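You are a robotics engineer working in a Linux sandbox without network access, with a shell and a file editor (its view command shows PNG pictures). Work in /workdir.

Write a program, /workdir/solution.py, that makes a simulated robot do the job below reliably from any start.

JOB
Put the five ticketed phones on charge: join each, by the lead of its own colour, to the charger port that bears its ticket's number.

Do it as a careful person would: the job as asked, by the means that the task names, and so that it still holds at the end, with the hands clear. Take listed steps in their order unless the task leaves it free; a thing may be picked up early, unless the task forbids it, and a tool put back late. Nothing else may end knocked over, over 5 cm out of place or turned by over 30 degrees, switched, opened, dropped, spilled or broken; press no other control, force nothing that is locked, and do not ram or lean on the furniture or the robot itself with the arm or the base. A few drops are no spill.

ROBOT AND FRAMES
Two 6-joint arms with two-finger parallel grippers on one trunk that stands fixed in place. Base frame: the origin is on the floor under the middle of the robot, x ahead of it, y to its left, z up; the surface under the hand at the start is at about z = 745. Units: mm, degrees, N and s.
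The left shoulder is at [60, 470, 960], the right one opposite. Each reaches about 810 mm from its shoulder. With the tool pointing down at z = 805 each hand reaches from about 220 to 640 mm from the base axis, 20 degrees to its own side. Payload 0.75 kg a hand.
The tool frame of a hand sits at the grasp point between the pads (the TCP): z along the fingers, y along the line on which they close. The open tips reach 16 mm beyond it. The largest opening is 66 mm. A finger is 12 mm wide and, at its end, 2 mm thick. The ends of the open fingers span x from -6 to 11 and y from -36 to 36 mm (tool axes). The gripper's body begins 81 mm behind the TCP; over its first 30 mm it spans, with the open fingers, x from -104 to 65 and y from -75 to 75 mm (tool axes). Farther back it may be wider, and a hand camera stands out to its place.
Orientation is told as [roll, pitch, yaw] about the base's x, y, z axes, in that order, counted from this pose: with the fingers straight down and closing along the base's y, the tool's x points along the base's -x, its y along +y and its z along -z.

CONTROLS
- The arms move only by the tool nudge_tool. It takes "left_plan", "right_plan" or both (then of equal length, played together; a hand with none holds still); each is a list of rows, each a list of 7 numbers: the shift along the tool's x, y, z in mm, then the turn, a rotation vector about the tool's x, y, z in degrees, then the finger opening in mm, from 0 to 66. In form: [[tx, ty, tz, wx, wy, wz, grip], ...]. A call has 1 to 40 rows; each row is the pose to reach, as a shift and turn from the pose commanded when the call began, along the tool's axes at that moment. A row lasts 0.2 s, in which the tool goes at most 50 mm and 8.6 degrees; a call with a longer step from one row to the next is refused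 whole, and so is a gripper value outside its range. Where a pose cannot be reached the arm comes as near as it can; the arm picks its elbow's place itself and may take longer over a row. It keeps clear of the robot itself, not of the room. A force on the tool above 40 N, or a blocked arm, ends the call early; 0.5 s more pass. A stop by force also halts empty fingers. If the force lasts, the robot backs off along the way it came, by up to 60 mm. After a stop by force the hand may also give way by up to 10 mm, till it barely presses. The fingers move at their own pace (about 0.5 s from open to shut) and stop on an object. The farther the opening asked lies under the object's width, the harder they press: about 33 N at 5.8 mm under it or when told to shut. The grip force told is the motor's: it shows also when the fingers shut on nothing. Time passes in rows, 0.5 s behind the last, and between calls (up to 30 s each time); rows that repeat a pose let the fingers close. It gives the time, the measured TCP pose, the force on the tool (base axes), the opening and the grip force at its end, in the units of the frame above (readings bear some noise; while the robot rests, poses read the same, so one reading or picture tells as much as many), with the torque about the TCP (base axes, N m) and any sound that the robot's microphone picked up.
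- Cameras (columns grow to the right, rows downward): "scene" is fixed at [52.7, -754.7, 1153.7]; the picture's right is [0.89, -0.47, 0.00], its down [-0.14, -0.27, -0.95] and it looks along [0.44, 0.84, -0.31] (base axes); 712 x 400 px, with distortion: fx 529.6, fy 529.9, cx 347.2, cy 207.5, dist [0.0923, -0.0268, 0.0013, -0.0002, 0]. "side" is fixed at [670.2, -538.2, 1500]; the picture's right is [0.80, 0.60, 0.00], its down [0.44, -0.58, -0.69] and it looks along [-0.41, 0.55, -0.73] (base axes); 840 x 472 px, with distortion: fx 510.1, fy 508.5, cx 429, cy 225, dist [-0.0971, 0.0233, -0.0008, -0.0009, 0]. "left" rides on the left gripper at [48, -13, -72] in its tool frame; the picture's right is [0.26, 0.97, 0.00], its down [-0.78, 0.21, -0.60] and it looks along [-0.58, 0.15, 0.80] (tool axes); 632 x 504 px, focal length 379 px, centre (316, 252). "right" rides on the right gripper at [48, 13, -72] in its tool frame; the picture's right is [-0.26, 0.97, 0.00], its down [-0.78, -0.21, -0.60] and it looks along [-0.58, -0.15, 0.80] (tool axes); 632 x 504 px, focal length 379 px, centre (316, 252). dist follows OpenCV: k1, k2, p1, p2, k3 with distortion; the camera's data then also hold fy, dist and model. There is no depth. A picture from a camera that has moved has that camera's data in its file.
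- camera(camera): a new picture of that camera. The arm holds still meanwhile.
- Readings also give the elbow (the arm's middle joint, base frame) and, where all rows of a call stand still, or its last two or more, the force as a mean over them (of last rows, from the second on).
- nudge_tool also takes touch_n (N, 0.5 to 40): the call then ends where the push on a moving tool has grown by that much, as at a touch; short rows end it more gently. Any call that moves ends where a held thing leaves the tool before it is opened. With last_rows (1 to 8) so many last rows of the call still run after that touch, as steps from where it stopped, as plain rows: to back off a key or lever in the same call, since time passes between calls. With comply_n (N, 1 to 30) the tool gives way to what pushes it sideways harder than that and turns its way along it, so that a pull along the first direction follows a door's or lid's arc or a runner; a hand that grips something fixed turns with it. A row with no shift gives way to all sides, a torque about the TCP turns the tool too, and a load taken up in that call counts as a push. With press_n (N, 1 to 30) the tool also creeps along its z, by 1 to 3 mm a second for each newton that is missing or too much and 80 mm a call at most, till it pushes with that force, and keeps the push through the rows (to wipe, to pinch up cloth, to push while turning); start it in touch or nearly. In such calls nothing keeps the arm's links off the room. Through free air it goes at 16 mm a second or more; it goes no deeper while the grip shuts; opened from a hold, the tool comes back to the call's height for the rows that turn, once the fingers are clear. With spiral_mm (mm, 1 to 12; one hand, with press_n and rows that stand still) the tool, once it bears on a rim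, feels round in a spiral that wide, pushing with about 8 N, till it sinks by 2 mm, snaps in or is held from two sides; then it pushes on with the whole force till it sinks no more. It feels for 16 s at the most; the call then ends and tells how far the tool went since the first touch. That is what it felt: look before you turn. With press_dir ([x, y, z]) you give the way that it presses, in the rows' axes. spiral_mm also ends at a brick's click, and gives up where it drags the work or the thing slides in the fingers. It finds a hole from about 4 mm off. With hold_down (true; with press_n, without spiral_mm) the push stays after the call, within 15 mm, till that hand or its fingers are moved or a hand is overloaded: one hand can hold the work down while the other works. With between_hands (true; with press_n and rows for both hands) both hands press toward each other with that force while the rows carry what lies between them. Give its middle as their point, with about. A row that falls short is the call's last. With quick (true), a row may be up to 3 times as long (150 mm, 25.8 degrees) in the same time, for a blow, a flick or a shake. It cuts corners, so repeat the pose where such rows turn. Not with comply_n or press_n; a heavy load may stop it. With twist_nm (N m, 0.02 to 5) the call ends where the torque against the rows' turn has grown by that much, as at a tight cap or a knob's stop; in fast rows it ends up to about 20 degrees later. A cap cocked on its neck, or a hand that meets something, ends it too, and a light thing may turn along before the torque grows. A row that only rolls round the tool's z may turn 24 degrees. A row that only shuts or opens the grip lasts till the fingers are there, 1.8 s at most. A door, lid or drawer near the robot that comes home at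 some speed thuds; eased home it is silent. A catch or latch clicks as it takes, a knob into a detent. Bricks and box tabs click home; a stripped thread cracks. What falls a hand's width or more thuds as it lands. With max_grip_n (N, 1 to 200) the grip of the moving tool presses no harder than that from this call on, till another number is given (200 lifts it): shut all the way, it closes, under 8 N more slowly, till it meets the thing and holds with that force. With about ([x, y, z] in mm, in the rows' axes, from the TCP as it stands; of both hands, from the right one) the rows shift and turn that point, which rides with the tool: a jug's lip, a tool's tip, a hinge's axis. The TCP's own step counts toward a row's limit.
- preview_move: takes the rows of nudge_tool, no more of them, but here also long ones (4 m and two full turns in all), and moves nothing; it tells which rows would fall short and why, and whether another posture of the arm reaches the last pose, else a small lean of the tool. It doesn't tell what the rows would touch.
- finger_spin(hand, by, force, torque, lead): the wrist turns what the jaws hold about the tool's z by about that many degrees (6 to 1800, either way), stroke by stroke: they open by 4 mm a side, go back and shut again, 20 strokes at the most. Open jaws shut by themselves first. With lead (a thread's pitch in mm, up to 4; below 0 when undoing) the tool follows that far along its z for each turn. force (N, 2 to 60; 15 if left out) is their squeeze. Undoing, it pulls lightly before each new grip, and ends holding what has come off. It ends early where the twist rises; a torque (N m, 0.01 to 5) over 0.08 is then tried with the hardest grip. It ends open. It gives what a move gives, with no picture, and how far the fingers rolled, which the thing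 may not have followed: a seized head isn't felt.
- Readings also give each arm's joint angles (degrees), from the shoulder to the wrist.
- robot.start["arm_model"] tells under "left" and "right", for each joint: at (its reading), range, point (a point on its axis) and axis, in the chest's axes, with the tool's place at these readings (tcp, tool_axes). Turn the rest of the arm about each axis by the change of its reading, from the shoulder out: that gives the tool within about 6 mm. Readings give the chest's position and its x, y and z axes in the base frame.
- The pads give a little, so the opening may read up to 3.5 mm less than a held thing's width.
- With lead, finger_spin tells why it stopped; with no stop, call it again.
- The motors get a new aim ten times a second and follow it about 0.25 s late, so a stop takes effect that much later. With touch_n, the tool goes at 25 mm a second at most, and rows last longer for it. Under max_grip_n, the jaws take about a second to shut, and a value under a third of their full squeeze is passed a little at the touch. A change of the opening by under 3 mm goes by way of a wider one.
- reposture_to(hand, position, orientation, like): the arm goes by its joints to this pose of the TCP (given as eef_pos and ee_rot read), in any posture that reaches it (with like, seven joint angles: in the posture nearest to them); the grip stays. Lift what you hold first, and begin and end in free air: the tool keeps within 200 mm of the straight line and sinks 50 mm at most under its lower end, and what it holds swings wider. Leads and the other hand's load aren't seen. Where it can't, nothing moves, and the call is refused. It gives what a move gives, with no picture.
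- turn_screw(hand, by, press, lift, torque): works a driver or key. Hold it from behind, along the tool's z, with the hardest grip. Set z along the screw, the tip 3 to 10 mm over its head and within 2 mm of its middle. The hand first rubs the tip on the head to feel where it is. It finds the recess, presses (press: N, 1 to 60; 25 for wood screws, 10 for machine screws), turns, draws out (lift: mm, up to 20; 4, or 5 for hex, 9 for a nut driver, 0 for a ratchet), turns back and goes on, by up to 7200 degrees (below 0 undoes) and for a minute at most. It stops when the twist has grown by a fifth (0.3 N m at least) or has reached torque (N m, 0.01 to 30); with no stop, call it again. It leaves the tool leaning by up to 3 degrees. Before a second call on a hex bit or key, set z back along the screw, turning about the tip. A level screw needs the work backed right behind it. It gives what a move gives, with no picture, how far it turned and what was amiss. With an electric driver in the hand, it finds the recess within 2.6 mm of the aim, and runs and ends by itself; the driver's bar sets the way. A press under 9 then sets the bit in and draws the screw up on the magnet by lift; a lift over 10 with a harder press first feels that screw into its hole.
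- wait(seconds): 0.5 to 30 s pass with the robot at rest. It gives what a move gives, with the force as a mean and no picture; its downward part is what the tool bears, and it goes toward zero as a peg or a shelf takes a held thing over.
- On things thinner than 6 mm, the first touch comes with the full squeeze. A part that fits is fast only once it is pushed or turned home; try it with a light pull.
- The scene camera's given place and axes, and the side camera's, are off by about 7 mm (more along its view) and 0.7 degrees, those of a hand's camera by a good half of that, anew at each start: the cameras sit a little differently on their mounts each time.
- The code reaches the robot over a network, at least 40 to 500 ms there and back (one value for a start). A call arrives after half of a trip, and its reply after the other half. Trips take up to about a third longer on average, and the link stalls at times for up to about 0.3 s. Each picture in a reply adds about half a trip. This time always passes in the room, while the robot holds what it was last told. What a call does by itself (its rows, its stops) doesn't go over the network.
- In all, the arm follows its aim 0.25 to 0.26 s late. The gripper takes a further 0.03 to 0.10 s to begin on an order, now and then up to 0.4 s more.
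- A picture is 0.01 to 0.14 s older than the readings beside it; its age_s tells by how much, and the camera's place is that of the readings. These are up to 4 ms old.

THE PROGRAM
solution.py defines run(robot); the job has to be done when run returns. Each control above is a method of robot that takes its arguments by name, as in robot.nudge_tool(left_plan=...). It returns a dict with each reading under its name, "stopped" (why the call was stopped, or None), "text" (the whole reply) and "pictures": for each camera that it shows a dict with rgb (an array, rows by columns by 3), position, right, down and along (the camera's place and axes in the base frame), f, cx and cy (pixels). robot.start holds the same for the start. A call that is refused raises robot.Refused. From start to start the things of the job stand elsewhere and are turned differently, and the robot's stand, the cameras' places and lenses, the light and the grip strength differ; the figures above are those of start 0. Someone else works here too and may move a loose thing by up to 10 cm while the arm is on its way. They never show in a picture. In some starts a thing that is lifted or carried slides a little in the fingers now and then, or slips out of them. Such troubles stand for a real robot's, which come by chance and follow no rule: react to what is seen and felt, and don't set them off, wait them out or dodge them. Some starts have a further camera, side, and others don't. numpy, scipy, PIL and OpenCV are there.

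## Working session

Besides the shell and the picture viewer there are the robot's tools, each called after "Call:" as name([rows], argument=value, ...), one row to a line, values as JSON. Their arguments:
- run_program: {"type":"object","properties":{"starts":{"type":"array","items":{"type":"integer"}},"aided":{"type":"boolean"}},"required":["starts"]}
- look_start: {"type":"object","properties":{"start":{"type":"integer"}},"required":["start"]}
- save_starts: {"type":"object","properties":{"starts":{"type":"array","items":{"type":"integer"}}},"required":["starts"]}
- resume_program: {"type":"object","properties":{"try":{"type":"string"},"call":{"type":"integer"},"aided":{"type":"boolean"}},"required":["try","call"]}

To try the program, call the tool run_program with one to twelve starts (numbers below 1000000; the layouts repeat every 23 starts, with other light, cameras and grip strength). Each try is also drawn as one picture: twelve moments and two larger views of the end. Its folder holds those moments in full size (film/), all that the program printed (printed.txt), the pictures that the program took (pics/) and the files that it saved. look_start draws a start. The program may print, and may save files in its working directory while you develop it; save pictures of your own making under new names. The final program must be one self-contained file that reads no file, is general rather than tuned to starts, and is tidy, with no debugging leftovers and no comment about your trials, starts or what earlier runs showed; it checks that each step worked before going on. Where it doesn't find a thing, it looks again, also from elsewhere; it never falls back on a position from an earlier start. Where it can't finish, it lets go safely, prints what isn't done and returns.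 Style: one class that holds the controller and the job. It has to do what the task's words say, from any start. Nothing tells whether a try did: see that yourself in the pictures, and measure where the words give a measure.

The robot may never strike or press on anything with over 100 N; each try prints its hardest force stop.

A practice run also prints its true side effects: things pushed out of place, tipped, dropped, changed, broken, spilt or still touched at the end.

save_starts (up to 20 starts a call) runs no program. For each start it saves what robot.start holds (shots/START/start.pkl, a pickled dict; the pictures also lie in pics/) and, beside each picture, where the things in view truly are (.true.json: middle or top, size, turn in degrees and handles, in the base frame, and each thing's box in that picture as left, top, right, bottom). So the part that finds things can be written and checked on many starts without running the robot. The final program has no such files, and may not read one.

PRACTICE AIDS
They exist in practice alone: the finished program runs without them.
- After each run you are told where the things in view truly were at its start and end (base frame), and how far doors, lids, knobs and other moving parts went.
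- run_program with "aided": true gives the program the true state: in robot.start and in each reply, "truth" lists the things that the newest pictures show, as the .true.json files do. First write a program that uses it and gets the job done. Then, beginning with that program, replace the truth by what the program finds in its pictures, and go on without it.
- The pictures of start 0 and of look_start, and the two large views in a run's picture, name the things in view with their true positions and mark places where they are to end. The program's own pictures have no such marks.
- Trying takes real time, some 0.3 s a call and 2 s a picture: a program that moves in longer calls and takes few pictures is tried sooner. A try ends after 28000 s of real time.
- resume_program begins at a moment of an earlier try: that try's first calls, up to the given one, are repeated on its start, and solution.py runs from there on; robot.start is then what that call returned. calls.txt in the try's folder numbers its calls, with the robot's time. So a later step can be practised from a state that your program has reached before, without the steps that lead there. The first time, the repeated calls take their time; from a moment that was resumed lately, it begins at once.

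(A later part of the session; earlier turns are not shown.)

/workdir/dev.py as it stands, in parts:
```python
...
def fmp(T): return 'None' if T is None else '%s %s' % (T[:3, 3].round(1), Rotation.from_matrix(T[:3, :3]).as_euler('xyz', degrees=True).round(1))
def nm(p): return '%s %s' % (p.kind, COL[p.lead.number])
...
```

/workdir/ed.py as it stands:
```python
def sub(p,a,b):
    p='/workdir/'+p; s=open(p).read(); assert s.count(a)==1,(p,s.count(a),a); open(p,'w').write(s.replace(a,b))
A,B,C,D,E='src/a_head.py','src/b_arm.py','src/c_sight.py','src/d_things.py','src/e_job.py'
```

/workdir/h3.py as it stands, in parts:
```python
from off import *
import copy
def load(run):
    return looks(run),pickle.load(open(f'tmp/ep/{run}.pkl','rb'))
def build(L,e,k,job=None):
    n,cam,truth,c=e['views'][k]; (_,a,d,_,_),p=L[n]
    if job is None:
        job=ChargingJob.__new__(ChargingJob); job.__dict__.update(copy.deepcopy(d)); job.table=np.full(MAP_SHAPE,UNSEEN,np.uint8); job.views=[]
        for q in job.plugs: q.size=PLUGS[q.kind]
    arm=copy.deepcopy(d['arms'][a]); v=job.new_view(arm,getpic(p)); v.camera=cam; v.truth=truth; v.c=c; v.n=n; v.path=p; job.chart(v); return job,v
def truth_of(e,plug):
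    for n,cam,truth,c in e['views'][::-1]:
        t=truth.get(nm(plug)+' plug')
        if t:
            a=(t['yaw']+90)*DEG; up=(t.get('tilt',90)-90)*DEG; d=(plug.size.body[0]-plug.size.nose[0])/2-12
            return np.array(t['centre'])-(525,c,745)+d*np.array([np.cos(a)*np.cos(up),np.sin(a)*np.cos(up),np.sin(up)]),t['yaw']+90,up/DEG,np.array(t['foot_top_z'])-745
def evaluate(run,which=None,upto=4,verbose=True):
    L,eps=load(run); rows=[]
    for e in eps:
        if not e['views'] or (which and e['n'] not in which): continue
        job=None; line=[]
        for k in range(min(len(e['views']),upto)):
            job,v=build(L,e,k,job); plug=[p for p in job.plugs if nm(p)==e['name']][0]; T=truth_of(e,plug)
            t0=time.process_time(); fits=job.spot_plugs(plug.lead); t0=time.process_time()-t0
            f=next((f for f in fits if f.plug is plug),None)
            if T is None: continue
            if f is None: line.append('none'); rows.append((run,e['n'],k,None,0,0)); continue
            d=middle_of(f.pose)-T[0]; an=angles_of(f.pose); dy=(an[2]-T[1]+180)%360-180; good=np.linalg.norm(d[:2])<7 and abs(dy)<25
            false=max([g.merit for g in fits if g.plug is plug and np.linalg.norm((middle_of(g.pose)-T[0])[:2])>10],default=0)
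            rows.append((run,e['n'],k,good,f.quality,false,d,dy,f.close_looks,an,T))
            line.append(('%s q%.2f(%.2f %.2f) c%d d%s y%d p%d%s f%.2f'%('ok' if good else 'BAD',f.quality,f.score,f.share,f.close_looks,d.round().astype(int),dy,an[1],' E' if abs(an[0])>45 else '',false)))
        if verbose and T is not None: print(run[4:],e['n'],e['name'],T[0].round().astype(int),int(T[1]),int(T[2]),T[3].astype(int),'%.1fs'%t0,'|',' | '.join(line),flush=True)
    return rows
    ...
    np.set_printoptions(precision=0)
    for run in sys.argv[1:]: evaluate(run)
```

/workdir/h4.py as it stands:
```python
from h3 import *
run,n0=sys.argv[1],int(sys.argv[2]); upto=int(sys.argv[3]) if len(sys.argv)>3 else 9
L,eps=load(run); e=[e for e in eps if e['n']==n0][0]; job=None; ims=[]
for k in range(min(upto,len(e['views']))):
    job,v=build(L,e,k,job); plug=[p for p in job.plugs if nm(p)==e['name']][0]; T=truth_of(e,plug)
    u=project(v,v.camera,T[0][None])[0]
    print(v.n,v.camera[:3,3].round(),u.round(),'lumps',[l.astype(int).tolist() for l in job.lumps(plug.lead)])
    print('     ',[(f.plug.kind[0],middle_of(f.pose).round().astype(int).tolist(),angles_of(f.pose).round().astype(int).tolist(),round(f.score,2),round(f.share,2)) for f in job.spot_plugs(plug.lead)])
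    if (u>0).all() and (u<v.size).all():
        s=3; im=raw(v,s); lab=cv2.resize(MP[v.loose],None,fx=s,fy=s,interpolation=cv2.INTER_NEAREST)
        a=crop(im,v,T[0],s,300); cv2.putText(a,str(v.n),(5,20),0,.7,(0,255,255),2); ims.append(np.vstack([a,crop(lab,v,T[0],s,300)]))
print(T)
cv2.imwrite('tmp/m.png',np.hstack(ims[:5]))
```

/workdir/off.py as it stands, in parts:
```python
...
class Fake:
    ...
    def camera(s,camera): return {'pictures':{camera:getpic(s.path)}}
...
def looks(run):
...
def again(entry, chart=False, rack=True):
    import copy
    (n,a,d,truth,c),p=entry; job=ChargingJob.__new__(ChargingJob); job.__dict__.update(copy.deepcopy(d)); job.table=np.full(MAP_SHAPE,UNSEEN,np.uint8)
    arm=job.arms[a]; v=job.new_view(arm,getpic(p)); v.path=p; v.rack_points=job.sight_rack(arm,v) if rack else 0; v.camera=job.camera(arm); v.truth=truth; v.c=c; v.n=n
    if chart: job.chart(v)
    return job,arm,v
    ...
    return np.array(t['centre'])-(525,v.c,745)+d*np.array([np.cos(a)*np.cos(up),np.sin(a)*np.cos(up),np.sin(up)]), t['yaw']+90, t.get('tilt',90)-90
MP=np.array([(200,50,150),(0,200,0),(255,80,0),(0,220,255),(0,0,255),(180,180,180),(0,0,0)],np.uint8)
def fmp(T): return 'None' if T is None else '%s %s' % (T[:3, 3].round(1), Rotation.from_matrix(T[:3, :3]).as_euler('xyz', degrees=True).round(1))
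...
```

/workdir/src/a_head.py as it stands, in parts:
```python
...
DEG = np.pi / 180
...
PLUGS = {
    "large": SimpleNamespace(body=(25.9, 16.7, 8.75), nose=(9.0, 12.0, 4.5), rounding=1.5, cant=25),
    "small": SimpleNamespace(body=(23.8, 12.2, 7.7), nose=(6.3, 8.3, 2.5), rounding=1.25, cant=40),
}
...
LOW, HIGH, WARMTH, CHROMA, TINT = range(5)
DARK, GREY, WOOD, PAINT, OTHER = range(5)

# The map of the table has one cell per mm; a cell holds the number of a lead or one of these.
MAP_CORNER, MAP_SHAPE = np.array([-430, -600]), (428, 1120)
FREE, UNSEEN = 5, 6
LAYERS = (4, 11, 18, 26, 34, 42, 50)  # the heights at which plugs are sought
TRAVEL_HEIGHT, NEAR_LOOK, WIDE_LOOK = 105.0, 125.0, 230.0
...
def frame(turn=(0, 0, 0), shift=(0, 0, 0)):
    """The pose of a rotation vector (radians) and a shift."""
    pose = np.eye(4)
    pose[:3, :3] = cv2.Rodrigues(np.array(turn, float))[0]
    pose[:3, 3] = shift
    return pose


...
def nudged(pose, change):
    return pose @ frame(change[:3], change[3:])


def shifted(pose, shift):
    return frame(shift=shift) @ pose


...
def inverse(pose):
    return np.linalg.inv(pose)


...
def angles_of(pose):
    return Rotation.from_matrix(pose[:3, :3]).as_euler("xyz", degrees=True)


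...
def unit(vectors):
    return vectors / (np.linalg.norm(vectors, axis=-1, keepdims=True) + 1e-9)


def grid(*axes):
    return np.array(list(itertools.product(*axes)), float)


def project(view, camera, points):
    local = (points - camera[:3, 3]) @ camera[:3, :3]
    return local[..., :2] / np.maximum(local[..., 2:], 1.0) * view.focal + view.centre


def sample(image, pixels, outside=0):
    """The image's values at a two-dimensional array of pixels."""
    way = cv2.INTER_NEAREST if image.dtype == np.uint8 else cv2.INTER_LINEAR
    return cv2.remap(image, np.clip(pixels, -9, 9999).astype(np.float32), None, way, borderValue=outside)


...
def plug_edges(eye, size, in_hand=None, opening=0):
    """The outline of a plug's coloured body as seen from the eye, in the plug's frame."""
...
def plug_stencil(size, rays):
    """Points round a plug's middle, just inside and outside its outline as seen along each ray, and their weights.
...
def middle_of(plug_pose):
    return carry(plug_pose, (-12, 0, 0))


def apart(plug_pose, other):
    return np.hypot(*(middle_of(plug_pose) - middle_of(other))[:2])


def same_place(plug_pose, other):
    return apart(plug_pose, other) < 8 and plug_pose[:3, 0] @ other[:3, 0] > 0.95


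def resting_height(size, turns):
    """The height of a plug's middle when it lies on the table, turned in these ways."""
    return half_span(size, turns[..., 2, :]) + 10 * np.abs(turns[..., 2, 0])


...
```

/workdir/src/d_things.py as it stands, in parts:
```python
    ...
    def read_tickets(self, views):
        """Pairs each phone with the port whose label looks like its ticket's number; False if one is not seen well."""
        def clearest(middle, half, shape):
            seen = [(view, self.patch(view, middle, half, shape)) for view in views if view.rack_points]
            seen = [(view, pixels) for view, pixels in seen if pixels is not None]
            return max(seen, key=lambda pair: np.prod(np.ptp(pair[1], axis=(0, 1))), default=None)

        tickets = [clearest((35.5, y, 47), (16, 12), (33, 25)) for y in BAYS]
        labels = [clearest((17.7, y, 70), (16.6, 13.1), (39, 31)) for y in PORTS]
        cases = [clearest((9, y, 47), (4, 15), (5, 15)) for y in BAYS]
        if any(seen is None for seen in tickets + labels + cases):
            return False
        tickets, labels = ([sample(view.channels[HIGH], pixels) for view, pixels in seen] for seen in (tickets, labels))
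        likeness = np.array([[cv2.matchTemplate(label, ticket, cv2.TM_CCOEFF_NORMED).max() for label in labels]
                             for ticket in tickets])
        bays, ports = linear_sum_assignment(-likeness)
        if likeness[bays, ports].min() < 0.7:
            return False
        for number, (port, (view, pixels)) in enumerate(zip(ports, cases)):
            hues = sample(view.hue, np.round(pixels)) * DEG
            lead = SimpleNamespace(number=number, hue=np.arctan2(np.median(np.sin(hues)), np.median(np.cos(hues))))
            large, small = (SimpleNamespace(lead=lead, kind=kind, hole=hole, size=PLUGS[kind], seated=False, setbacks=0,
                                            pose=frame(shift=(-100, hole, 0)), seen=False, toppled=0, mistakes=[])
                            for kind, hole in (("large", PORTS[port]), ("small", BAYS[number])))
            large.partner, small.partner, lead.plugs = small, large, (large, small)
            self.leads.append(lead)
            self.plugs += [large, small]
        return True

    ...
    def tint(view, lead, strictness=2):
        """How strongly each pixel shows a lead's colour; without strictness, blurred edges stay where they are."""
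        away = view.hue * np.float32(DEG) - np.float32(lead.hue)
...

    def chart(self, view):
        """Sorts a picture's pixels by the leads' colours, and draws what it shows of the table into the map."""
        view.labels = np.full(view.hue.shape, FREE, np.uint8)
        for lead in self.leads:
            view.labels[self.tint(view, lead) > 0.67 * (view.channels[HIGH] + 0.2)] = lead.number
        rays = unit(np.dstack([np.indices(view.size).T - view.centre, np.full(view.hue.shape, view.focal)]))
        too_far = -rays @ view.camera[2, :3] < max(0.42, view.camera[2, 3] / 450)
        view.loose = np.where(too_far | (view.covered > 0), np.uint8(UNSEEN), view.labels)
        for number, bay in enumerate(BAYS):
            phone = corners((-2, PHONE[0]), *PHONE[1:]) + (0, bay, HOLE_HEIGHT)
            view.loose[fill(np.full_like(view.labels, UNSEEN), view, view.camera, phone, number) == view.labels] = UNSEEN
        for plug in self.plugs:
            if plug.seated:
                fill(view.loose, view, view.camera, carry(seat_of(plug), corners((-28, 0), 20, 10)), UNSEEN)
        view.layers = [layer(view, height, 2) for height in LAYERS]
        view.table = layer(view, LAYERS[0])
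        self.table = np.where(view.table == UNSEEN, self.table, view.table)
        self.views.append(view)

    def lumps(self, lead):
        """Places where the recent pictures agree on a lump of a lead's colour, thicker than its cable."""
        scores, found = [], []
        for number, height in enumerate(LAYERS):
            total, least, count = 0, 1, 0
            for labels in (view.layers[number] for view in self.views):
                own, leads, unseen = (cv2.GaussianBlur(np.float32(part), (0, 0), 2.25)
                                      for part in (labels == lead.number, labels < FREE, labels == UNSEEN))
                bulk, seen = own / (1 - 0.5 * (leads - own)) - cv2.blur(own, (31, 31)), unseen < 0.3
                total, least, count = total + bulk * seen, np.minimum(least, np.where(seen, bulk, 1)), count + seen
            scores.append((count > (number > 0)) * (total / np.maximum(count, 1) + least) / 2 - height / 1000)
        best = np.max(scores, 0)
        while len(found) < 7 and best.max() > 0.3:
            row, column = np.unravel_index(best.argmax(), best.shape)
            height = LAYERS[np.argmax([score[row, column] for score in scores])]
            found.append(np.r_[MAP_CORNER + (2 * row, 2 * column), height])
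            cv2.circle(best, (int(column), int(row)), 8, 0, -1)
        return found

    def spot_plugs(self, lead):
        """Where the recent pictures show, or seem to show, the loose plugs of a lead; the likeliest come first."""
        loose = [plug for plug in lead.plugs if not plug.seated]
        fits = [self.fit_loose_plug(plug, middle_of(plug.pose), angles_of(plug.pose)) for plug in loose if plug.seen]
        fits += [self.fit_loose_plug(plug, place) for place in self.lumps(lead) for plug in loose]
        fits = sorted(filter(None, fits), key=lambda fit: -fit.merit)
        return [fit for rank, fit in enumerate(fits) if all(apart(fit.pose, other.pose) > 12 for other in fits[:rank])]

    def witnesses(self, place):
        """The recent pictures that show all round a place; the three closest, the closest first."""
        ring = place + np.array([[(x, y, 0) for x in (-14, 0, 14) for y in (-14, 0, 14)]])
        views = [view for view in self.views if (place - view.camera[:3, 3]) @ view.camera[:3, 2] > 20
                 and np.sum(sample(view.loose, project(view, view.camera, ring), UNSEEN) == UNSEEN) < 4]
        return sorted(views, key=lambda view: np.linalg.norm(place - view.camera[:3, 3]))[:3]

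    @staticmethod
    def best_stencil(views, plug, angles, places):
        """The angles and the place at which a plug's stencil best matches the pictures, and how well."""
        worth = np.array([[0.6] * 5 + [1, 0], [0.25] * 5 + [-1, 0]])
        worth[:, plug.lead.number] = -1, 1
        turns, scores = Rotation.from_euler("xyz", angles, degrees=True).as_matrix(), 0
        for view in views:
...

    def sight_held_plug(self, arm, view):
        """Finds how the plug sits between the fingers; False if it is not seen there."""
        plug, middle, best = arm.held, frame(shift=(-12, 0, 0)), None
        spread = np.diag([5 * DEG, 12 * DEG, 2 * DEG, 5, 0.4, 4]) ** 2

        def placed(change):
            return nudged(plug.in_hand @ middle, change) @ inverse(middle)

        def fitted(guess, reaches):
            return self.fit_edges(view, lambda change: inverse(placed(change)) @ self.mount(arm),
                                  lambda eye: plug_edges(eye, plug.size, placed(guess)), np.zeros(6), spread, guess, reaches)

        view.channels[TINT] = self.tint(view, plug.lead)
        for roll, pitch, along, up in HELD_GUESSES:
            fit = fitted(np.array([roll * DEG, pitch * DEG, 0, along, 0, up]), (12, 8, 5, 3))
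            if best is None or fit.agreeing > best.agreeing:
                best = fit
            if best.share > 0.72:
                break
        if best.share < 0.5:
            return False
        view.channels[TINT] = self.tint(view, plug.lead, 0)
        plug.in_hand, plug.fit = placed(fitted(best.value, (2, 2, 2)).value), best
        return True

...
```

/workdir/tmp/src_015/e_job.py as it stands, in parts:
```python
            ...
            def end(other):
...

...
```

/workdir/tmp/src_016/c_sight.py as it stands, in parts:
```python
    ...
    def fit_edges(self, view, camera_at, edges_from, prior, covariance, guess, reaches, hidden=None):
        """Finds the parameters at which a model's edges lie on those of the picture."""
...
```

View /workdir/tmp/m.png

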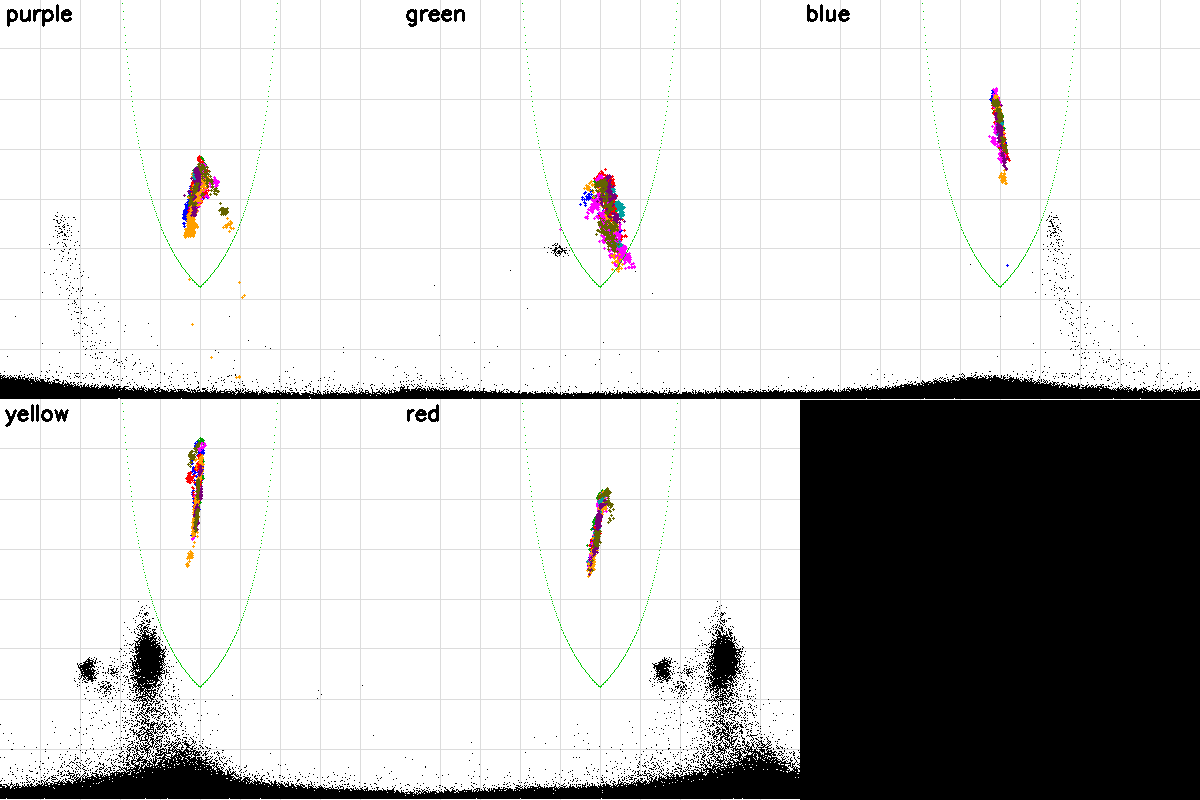

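```bash
cd /workdir && cat > p3.py <<'EOF'
from ed import *
sub(A,'''# The map of the table has one cell per mm; a cell holds the number of a lead or one of these.
MAP_CORNER, MAP_SHAPE = np.array([-430, -600]), (428, 1120)
FREE, UNSEEN = 5, 6''','''# The map of the table has one cell per mm; a cell holds the number of a lead or one of these.
MAP_CORNER, MAP_SHAPE = np.array([-430, -600]), (428, 1120)
SEAM, FREE, UNSEEN = 5, 6, 7  # a seam is where the colours of two leads run together''')
sub(D,'''            hues = sample(view.hue, np.round(pixels)) * DEG
            lead = SimpleNamespace(number=number, hue=np.arctan2(np.median(np.sin(hues)), np.median(np.cos(hues))))
''','''            hues, chroma, high = (sample(image, np.round(pixels))
                                  for image in (view.hue * DEG, view.channels[CHROMA], view.channels[HIGH]))
            lead = SimpleNamespace(number=number, hue=np.arctan2(np.median(np.sin(hues)), np.median(np.cos(hues))),
                                   strength=np.median(chroma / (high + DIMNESS)))
''')
sub(A,'''DARK, GREY, WOOD, PAINT, OTHER = range(5)
''','''DARK, GREY, WOOD, PAINT, OTHER = range(5)
DIMNESS = 0.2  # added to a pixel's brightness before its chroma is divided by it, so that grain is not taken for colour
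''')
sub(D,'''            view.labels[self.tint(view, lead) > 0.67 * (view.channels[HIGH] + 0.2)] = lead.number
''','''            view.labels[self.tint(view, lead) > 1.2 * lead.strength * (view.channels[HIGH] + DIMNESS)] = lead.number
        free, round_it = view.labels == FREE, np.ones((7, 7))
        view.labels[free & (cv2.erode(view.labels, round_it) < cv2.dilate(view.labels * ~free, round_it))] = SEAM
''')
s=open(D).read()
i=s.index('    def lumps(self, lead):'); j=s.index('    def sight_held_plug(self, arm, view):')
s=s[:i]+'''    def lumps(self, lead):
        """Places where the recent pictures agree on a lump of a lead's colour, thicker than its cable."""
        scores, found = [], []
        for number, height in enumerate(LAYERS):
            total, least, count = 0, 1, 0
            for labels in (view.layers[number] for view in self.views):
                own, leads, unseen = (cv2.GaussianBlur(np.float32(part), (0, 0), 2.25)
                                      for part in (labels == lead.number, labels < FREE, labels == UNSEEN))
                bulk = own / (1 - 0.7 * (leads - own)) - 3 * np.maximum(cv2.blur(own, (31, 31)) - 0.25, 0)
                seen = unseen < 0.3
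                total, least, count = total + bulk * seen, np.minimum(least, np.where(seen, bulk, 1)), count + seen
            scores.append((count > (number > 0)) * (total / np.maximum(count, 1) + least) / 2 - height / 1000)
        best = np.max(scores, 0)
        while len(found) < 8 and best.max() > 0.42:
            row, column = np.unravel_index(best.argmax(), best.shape)
            height = LAYERS[np.argmax([score[row, column] for score in scores])]
            found.append(np.r_[MAP_CORNER + (2 * row, 2 * column), height])
            cv2.circle(best, (int(column), int(row)), 7, 0, -1)
        return found

    def spot_plug(self, plug):
        """Where the recent pictures most likely show a loose plug, or None."""
        loose, best = [end for end in plug.lead.plugs if not end.seated], None
        fits = [self.refit(end) for end in loose if end.seen]
        for place in [None, *self.lumps(plug.lead)]:
            if place is not None:
                fits += [self.fit_plug(end, *guess) for end in loose for guess in self.guesses(end, place)]
            fits = sorted(filter(None, fits), key=lambda fit: -fit.merit)
            best = next((fit for fit in fits if fit.plug is plug and (fit is fits[0] or apart(fit.pose, fits[0].pose) > 12)), None)
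            if best and best.quality > 0.85:
                break
        return best

    def refit(self, plug):
        return self.fit_plug(plug, angles_of(plug.pose), middle_of(plug.pose))

    def witnesses(self, place):
        """The recent pictures that show all round a place; the three closest, the closest first."""
        ring = place + grid((-14, 0, 14), (-14, 0, 14), (0,))[None]
        views = [view for view in self.views if (place - view.camera[:3, 3]) @ view.camera[:3, 2] > 20
                 and np.sum(sample(view.loose, project(view, view.camera, ring), UNSEEN) == UNSEEN) < 4]
        return sorted(views, key=lambda view: np.linalg.norm(place - view.camera[:3, 3]))[:3]

    @staticmethod
    def match_stencil(views, plug, angles, places):
        """How well a plug's stencil matches the pictures at each of some angles, and at which of the places."""
        worth = np.array([[0.6] * FREE + [1, 0], [0.3] * FREE + [-1, 0]])
        worth[:, plug.lead.number] = -1, 1
        turns = Rotation.from_euler("xyz", angles, degrees=True).as_matrix()
        above = places[:, 2] - resting_height(plug.size, turns)[:, None]
        scores = np.minimum(above + 1, 0) / 20 - np.clip(above, 0, 25) / 400 - np.abs(angles) @ [[0.0005], [0.001], [0]]
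        for view in views:
            points, weights = plug_stencil(plug.size, unit(places.mean(0) - view.camera[:3, 3]) @ turns)
            pixels = project(view, view.camera, np.float32(points @ turns.transpose(0, 2, 1))[:, None] + np.float32(places[:, None]))
            labels = sample(view.loose, pixels.reshape(-1, len(weights), 2), UNSEEN)
            scores += (worth[np.int8(weights > 0), labels] @ np.abs(weights)).reshape(scores.shape) / len(views)
        return scores.max(1), places[scores.argmax(1)]

    def guesses(self, plug, place):
        """Two ways, of different headings, in which a plug may lie near a place: its angles and its middle."""
        steps = np.arange(-10, 10.1, 2.5)
        angles = grid((0, 90), (0, -35, 35) if place[2] > 10 else (0,), range(0, 360, 15))
        scores, places = self.match_stencil(self.witnesses(place), plug, angles, place + grid(steps, steps, (0,)))
        first = scores.argmax()
        second = np.argmax(scores * (np.cos((angles[:, 2] - angles[first, 2]) * DEG) < 0.7))
        return [(angles[index], places[index]) for index in (first, second) if scores[index] > max(0.4, scores[first] - 0.2)]

    def fit_plug(self, plug, angles, place):
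        """Fits a loose plug: first its stencil to its colour in several pictures, then its outline to the closest."""
        views = self.witnesses(place)
        if not views:
            return None
        view, ray = views[0], place - views[0].camera[:3, 3]
        ways = np.array([(1, 0, 0), (0, 1, 0), ray / ray[2]])
        for scale in (1, 1, 1, 0.5, 0.25):
            steps = np.array([0, -scale, scale])
            turns = grid((0, 90), angles[1] + 14 * steps, angles[2] + 8 * steps)
            scores, places = self.match_stencil(views, plug, turns, place + grid(2 * steps, 2 * steps, 7 * steps) @ ways)
            angles, place = turns[scores.argmax()], places[scores.argmax()]
        if scores.max() < 0.45:
            return None
        guess = frame(Rotation.from_euler("xyz", angles, degrees=True).as_rotvec(), place)
        guess = shifted(guess, ways[2] * max(resting_height(plug.size, guess[:3, :3]) - place[2], -2))
        guess = guess @ frame(shift=(plug.size.body[0] / 2, 0, 0))
        view.channels[TINT] = self.tint(view, plug.lead)
        hidden = np.uint8((view.loose != FREE) & (view.loose != plug.lead.number))
        reaches = np.maximum(np.array([3, 2, 1.2, 0.8]) * view.focal / np.linalg.norm(ray), 2)
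        fit = self.fit_edges(view, lambda change: inverse(nudged(guess, change)) @ view.camera,
                             lambda eye: plug_edges(eye, plug.size), np.zeros(6),
                             np.diag([3 * DEG, 5 * DEG, 5 * DEG, 3, 2, 2]) ** 2, np.zeros(6), reaches, hidden)
        pose = nudged(guess, fit.value) if fit.share > 0.45 else guess
        quality = 0.7 * scores.max() + 0.3 * fit.share
        merit = quality - 0.1 * sum(apart(pose, mistake) < 10 for mistake in plug.mistakes)
        if plug.seen:
            merit += 0.15 * same_place(pose, plug.pose) - min(apart(pose, plug.pose), 150) / 2500
        close = sum(np.linalg.norm(place - each.camera[:3, 3]) < 2 * NEAR_LOOK for each in views)
        return SimpleNamespace(plug=plug, pose=pose, quality=quality, merit=merit, close_looks=close, score=scores.max(), share=fit.share)

'''+s[j:]
open(D,'w').write(s)
sub('off.py','(0,0,255),(180,180,180)','(0,0,255),(255,255,255),(180,180,180)')
sub('h3.py','''        for q in job.plugs: q.size=PLUGS[q.kind]
''','''        for q in job.plugs: q.size=PLUGS[q.kind]
        for l in job.leads: l.strength=getattr(l,'strength',[.45,.4,.57,.68,.57][l.number])
''')
sub('h3.py','''fits=job.spot_plugs(plug.lead); t0=time.process_time()-t0
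            f=next((f for f in fits if f.plug is plug),None)''','''f=job.spot_plug(plug); t0=time.process_time()-t0; fits=[]''')
sub('h3.py',''' f%.2f'%(''',''' %.1fs'%(''')
sub('h3.py','''else '',false)))''','''else '',t0)))''')
sub('h3.py','''abs(dy)<25''','''(abs(dy)<25 or e['n']==423)''')
sub('h3.py','''evaluate(run)''','''evaluate(run,upto=int(os.environ.get('UPTO',4)))''')
sub('h3.py','import copy','import copy,os')
sub('h4.py','job.spot_plugs(plug.lead)','filter(None,[job.spot_plug(plug)])')
EOF
python p3.py; cat > h6.py <<'EOF'
from off import *
for run in ['016_start%d'%s for s in (0,1,2,3,4,7,9,10)]:
    L=looks(run); vs=[]
    for n in list(L)[:12]:
        job,arm,v=again(L[n]); vs.append(v)
    job.leads=[];job.plugs=[]; job.read_tickets(vs); print(run,np.array([l.strength for l in job.leads]))
EOF
python h6.py & python h3.py 016_start3 016_start9 016_start0 016_start4 > tmp/e1.txt 2>&1; wait;  cut -c1-250 tmp/e1.txt | grep -E "none|BAD|q0\.[0-6]|Error|line"
```

```text
016_start0 [0.43 0.4  0.55 0.66 0.57]
016_start1 [0.44 0.41 0.56 0.67 0.58]
016_start2 [0.44 0.4  0.56 0.66 0.56]
016_start3 [0.42 0.4  0.56 0.65 0.56]
016_start4 [0.44 0.41 0.56 0.65 0.55]
016_start7 [0.43 0.4  0.55 0.66 0.56]
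016_start9 [0.42 0.41 0.55 0.64 0.55]
016_start10 [0.44 0.4  0.57 0.66 0.56]
start3 326 small green [-299  -97    6] 250 -9 [-1 12] 1.6s | none | ok q0.97(0.99 0.90) c0 d[0 1 0] y-2 p-3 0.4s | ok q0.85(0.96 0.59) c1 d[ 1  1 -1] y-2 p4 0.9s | ok q0.85(0.96 0.59) c1 d[ 1  1 -1] y-2 p4 1.6s
start3 362 small green [-299  -97    6] 250 -9 [-1 12] 5.9s | none | ok q0.91(1.00 0.71) c0 d[ 0  2 -1] y-2 p0 0.7s | ok q0.83(0.97 0.50) c1 d[ 2  1 -3] y0 p-2 5.2s | ok q0.83(0.97 0.50) c1 d[ 2  1 -3] y0 p-2 5.9s
start3 400 small green [-299  -97    6] 250 -9 [-1 12] 7.1s | none | ok q0.94(1.00 0.79) c0 d[ 0  2 -1] y-1 p0 0.6s | ok q0.82(0.98 0.44) c1 d[0 1 0] y-3 p0 5.1s | ok q0.83(0.97 0.50) c1 d[ 2  1 -2] y-4 p0 7.1s
start3 436 large green [-277 -101    5] -84 -4 [-1 11] 3.1s | none | BAD q0.44(0.46 0.39) c0 d[205 482  -1] y84 p0 0.8s | BAD q0.38(0.54 0.00) c0 d[ 95 481  -1] y-51 p0 3.6s | BAD q0.44(0.46 0.38) c0 d[221 482  -1] y84 p0 3.1s
start3 469 large green [-277 -101    5] -84 -4 [-1 11] 0.5s | none | BAD q0.39(0.56 0.00) c0 d[ 97 477   0] y-58 p-3 0.7s | none | none
start9 506 small yellow [ -57 -293    4] -53 0 [0 8] 0.6s | ok q0.86(0.88 0.80) c1 d[ 1  0 -1] y0 p0 0.1s | BAD q0.67(0.68 0.62) c1 d[-10   0  34] y5 p29 E 0.9s | BAD q0.54(0.78 0.00) c1 d[-8  8  0] y-165 p3 1.4s | BAD q0.55(0.79 0.00) c1 d[-9  9  0]
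start9 535 small yellow [ -57 -293    4] -53 0 [0 8] 1.6s | BAD q0.56(0.80 0.00) c1 d[-6  7  0] y-165 p0 0.3s | BAD q0.60(0.65 0.48) c1 d[-13   1  43] y8 p33 E 1.0s | BAD q0.51(0.74 0.00) c1 d[-10  10   2] y-167 p10 1.6s | BAD q0.58(0.67 0.35) c0 d[-
start9 579 large red [-13 117   6] -70 -7 [-1 12] 0.6s | none | ok q0.95(1.00 0.85) c0 d[ 1  1 -2] y-4 p0 0.2s | ok q0.91(1.00 0.69) c1 d[ 1  0 -1] y-1 p3 0.6s
start9 597 small yellow [ -57 -293    4] -53 0 [0 8] 0.7s | BAD q0.54(0.78 0.00) c1 d[-8  8  0] y-165 p0 0.5s | BAD q0.62(0.68 0.50) c1 d[-10   0  34] y15 p48 E 1.0s | BAD q0.55(0.78 0.00) c1 d[-7  7  0] y-162 p-3 1.4s | BAD q0.55(0.78 0.00) c1 d[-9 
start9 625 small yellow [ -57 -293    4] -53 0 [0 8] 1.6s | ok q0.82(0.89 0.66) c1 d[0 0 0] y-2 p-5 0.3s | ok q0.85(0.86 0.83) c1 d[ 1  0 -1] y0 p0 0.1s | BAD q0.55(0.78 0.00) c1 d[-7  6  5] y-153 p-31 1.4s | BAD q0.55(0.79 0.00) c1 d[-8  8  0] y-161
start9 653 small yellow [ -57 -293    4] -53 0 [0 8] 0.6s | BAD q0.56(0.80 0.00) c1 d[-7  8  0] y-165 p-3 0.3s | BAD q0.55(0.79 0.00) c1 d[-7  8  0] y-165 p0 1.0s | BAD q0.50(0.72 0.00) c1 d[-10  10   0] y-164 p3 1.3s | BAD q0.51(0.72 0.00) c1 d[-9  
start9 683 small yellow [ -57 -293    4] -53 0 [0 8] 1.2s | ok q0.86(0.88 0.79) c1 d[ 1  0 -1] y0 p0 0.1s | BAD q0.56(0.80 0.00) c1 d[-7  7  0] y-167 p-3 1.0s | BAD q0.54(0.78 0.00) c1 d[-7  7  0] y-165 p0 1.6s | BAD q0.54(0.78 0.00) c1 d[-7  7  0] y
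start9 711 small yellow [ -57 -293    4] -53 0 [0 8] 1.3s | ok q0.86(0.88 0.80) c1 d[0 0 0] y0 p2 0.2s | BAD q0.56(0.80 0.00) c1 d[-7  8  1] y-164 p-3 0.9s | BAD q0.53(0.76 0.00) c1 d[-9  9  0] y-163 p0 1.1s | BAD q0.53(0.75 0.00) c1 d[-10   9   0] y
start9 741 small yellow [ -57 -293    4] -53 0 [0 8] 2.3s | ok q0.86(0.88 0.81) c1 d[0 0 0] y-1 p-4 0.3s | BAD q0.56(0.81 0.00) c1 d[-7  7  1] y-164 p-6 1.3s | ok q0.85(0.85 0.83) c1 d[1 0 0] y1 p3 2.0s | ok q0.85(0.85 0.83) c1 d[1 0 0] y1 p3 2.3s
start9 771 small yellow [ -57 -293    4] -53 0 [0 8] 1.5s | ok q0.83(0.87 0.72) c1 d[ 1  0 -1] y1 p0 0.4s | BAD q0.55(0.79 0.00) c1 d[-7  7  0] y-165 p-3 1.2s | BAD q0.56(0.80 0.00) c1 d[-7  7  5] y-157 p-31 1.6s | BAD q0.54(0.78 0.00) c2 d[-8  5 10]
start0 458 small blue [-48 -25  42] 76 6 [36 49] 2.4s | none | none | none | none
start0 488 small blue [-48 -25  42] 76 6 [36 49] 2.6s | none | none | none | none
start0 520 small blue [-48 -25  42] 76 6 [36 49] 2.9s | none | BAD q0.36(0.51 0.00) c1 d[-116  264   -2] y149 p-35 1.9s | none | none
start0 556 small blue [-48 -25  42] 76 6 [36 49] 2.9s | none | BAD q0.39(0.56 0.00) c1 d[-117  260   -5] y149 p-35 1.8s | BAD q0.42(0.60 0.00) c0 d[-52  16 -22] y37 p-31 3.1s | BAD q0.42(0.60 0.00) c0 d[-52  16 -22] y37 p-31 2.9s
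start0 589 small blue [-36 -41  33] 78 48 [19 50] 3.6s | BAD q0.73(0.86 0.41) c1 d[ 10   1 -27] y-35 p7 0.8s | BAD q0.71(0.83 0.41) c1 d[ 1  2 -2] y-44 p42 3.6s
start0 706 large green [-66 -38   8] 44 -18 [-3 17] 3.2s | none | ok q0.83(0.81 0.89) c0 d[ 1 -2 -4] y9 p0 0.9s | ok q0.79(0.71 1.00) c0 d[ 0 -1 -1] y8 p2 2.2s | ok q0.80(0.72 1.00) c0 d[ 1 -2 -3] y7 p3 3.2s
start0 729 large green [-66 -38   8] 44 -18 [-3 17] 2.2s | none | ok q0.56(0.80 0.00) c0 d[ 2 -2 -4] y12 p0 0.9s | ok q0.69(0.75 0.53) c0 d[ 1 -2 -3] y10 p0 2.2s | ok q0.51(0.73 0.00) c0 d[ 2 -1 -3] y10 p3 2.2s
start4 423 small purple [-176 -131    4] 83 0 [0 8] 0.4s | BAD q0.90(1.00 0.68) c1 d[ 1  7 -1] y179 p-1 0.3s | BAD q0.87(1.00 0.58) c2 d[1 7 0] y-179 p0 0.5s | BAD q0.92(0.99 0.75) c3 d[2 9 0] y179 p0 0.4s
start4 458 small blue [-74  45   5] -19 -7 [-1 11] 4.8s | BAD q0.46(0.65 0.00) c1 d[-44 195  16] y-152 p-24 0.6s | BAD q0.43(0.62 0.00) c0 d[-36  10  -2] y-174 p0 2.3s | ok q0.80(0.78 0.85) c0 d[0 0 0] y-2 p9 3.1s | ok q0.80(0.78 0.85) c0 d[0 0 0] y-
start4 488 small blue [-74  45   5] -19 -7 [-1 11] 5.2s | BAD q0.46(0.65 0.00) c1 d[-44 195  16] y-152 p-28 0.5s | BAD q0.44(0.63 0.00) c0 d[-48  16   2] y-14 p-3 E 2.9s | ok q0.54(0.78 0.00) c0 d[-2  0  0] y-5 p10 5.3s | ok q0.54(0.78 0.00) c0 d[-2 
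start4 520 small blue [-74  45   5] -19 -7 [-1 11] 5.4s | none | BAD q0.65(0.82 0.25) c1 d[-41 195  23] y34 p-17 3.7s | ok q0.84(0.80 0.93) c0 d[ 0  0 -1] y-1 p6 5.5s | ok q0.84(0.80 0.93) c0 d[ 0  0 -1] y-1 p6 5.4s
start4 554 small blue [-74  45   5] -19 -7 [-1 11] 4.5s | none | BAD q0.41(0.59 0.00) c0 d[-46  14  -1] y-24 p3 3.3s | ok q0.78(0.81 0.71) c0 d[-1  1  0] y7 p-9 3.9s | ok q0.78(0.81 0.71) c0 d[-1  1  0] y7 p-9 4.5s
start4 588 small blue [-74  45   5] -19 -7 [-1 11] 4.8s | none | BAD q0.45(0.65 0.00) c0 d[-47  15   1] y-16 p0 E 2.8s | ok q0.76(0.77 0.73) c0 d[-1  0  0] y-1 p6 4.9s | ok q0.76(0.77 0.73) c0 d[-1  0  0] y-1 p6 4.8s
```

```bash
cd /workdir && cat > h7.py <<'EOF'
from h3 import *
run,n0,upto=sys.argv[1],int(sys.argv[2]),int(sys.argv[3])
L,eps=load(run); e=[e for e in eps if e['n']==n0][0]; job=None
for k in range(upto): job,v=build(L,e,k,job)
plug=[p for p in job.plugs if nm(p)==e['name']][0]; T=truth_of(e,plug); print(T,plug.seen,fmp(plug.pose),len(plug.mistakes))
def show(f): return f and (middle_of(f.pose).round(),angles_of(f.pose).round(),round(f.score,2),round(f.share,2),round(f.merit,2))
print('true',show(job.fit_plug(plug,np.array([0,-T[2],T[1]]),T[0])))
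for place in job.lumps(plug.lead)[:4]:
    print(place)
    for g in job.guesses(plug,place): print('   ',g,show(job.fit_plug(plug,*g)))
EOF
python h7.py 016_start9 653 1; python h7.py 016_start9 653 3
```

```text
(array([ -56.96, -293.4 ,    4.  ]), -53.0, 0.0, array([0., 8.])) True [ -48.5 -302.9    3.3] [ -0.2  -0.  -54. ] 5
true (array([ -57., -293.,    5.]), array([ -0.,  -4., -55.]), np.float64(0.87), np.float64(0.59), np.float64(0.44))
[ -58 -290    4]
    (array([  0.,   0., 300.]), array([ -55.5, -295. ,    4. ])) (array([ -56., -294.,    3.]), array([  0.,   0., -52.]), np.float64(0.87), np.float64(0.58), np.float64(0.43))
    (array([  0.,   0., 150.]), array([ -65.5, -285. ,    4. ])) (array([ -64., -286.,    4.]), array([  0.,  -3., 142.]), np.float64(0.8), 0.0, np.float64(0.56))
[ -68 -280    4]
    (array([  0.,   0., 150.]), array([ -65.5, -285. ,    4. ])) (array([ -64., -286.,    4.]), array([  0.,  -3., 142.]), np.float64(0.8), 0.0, np.float64(0.56))
    (array([  0.,   0., 345.]), array([ -58. , -287.5,    4. ])) (array([ -62., -286.,    9.]), array([ 0., 35., -7.]), np.float64(0.62), 0.0, np.float64(0.03))
(array([ -56.96, -293.4 ,    4.  ]), -53.0, 0.0, array([0., 8.])) True [ -48.5 -302.9    3.3] [ -0.2  -0.  -54. ] 5
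true (array([ -56., -293.,    4.]), array([  1.,   3., -52.]), np.float64(0.85), np.float64(0.81), np.float64(0.49))
[ -60 -288    4]
    (array([  0.,   0., 300.]), array([ -55. , -295.5,    4. ])) (array([ -56., -293.,    3.]), array([  0.,  -0., -53.]), np.float64(0.86), np.float64(0.64), np.float64(0.44))
    (array([  0.,   0., 150.]), array([ -65. , -285.5,    4. ])) (array([ -65., -285.,    7.]), array([ 90.,  -7., 146.]), np.float64(0.7), 0.0, np.float64(0.49))
[ -74 -286   34]
    (array([  0.,   0., 300.]), array([ -69. , -293.5,   34. ])) (array([ -57., -293.,    5.]), array([  0.,  -3., -54.]), np.float64(0.84), np.float64(0.7), np.float64(0.45))
    (array([  0., -35., 150.]), array([ -76.5, -283.5,   34. ])) (array([ -66., -286.,    8.]), array([  0., -28., 156.]), np.float64(0.71), 0.0, np.float64(0.49))
[ -52 -300    4]
    (array([  0.,   0., 315.]), array([ -54.5, -295. ,    4. ])) (array([ -56., -293.,    3.]), array([  0.,   0., -53.]), np.float64(0.85), np.float64(0.68), np.float64(0.45))
    (array([  0.,   0., 135.]), array([ -59.5, -290. ,    4. ])) (array([ -67., -283.,    4.]), array([  0.,   4., 143.]), np.float64(0.72), 0.0, np.float64(0.5))
```

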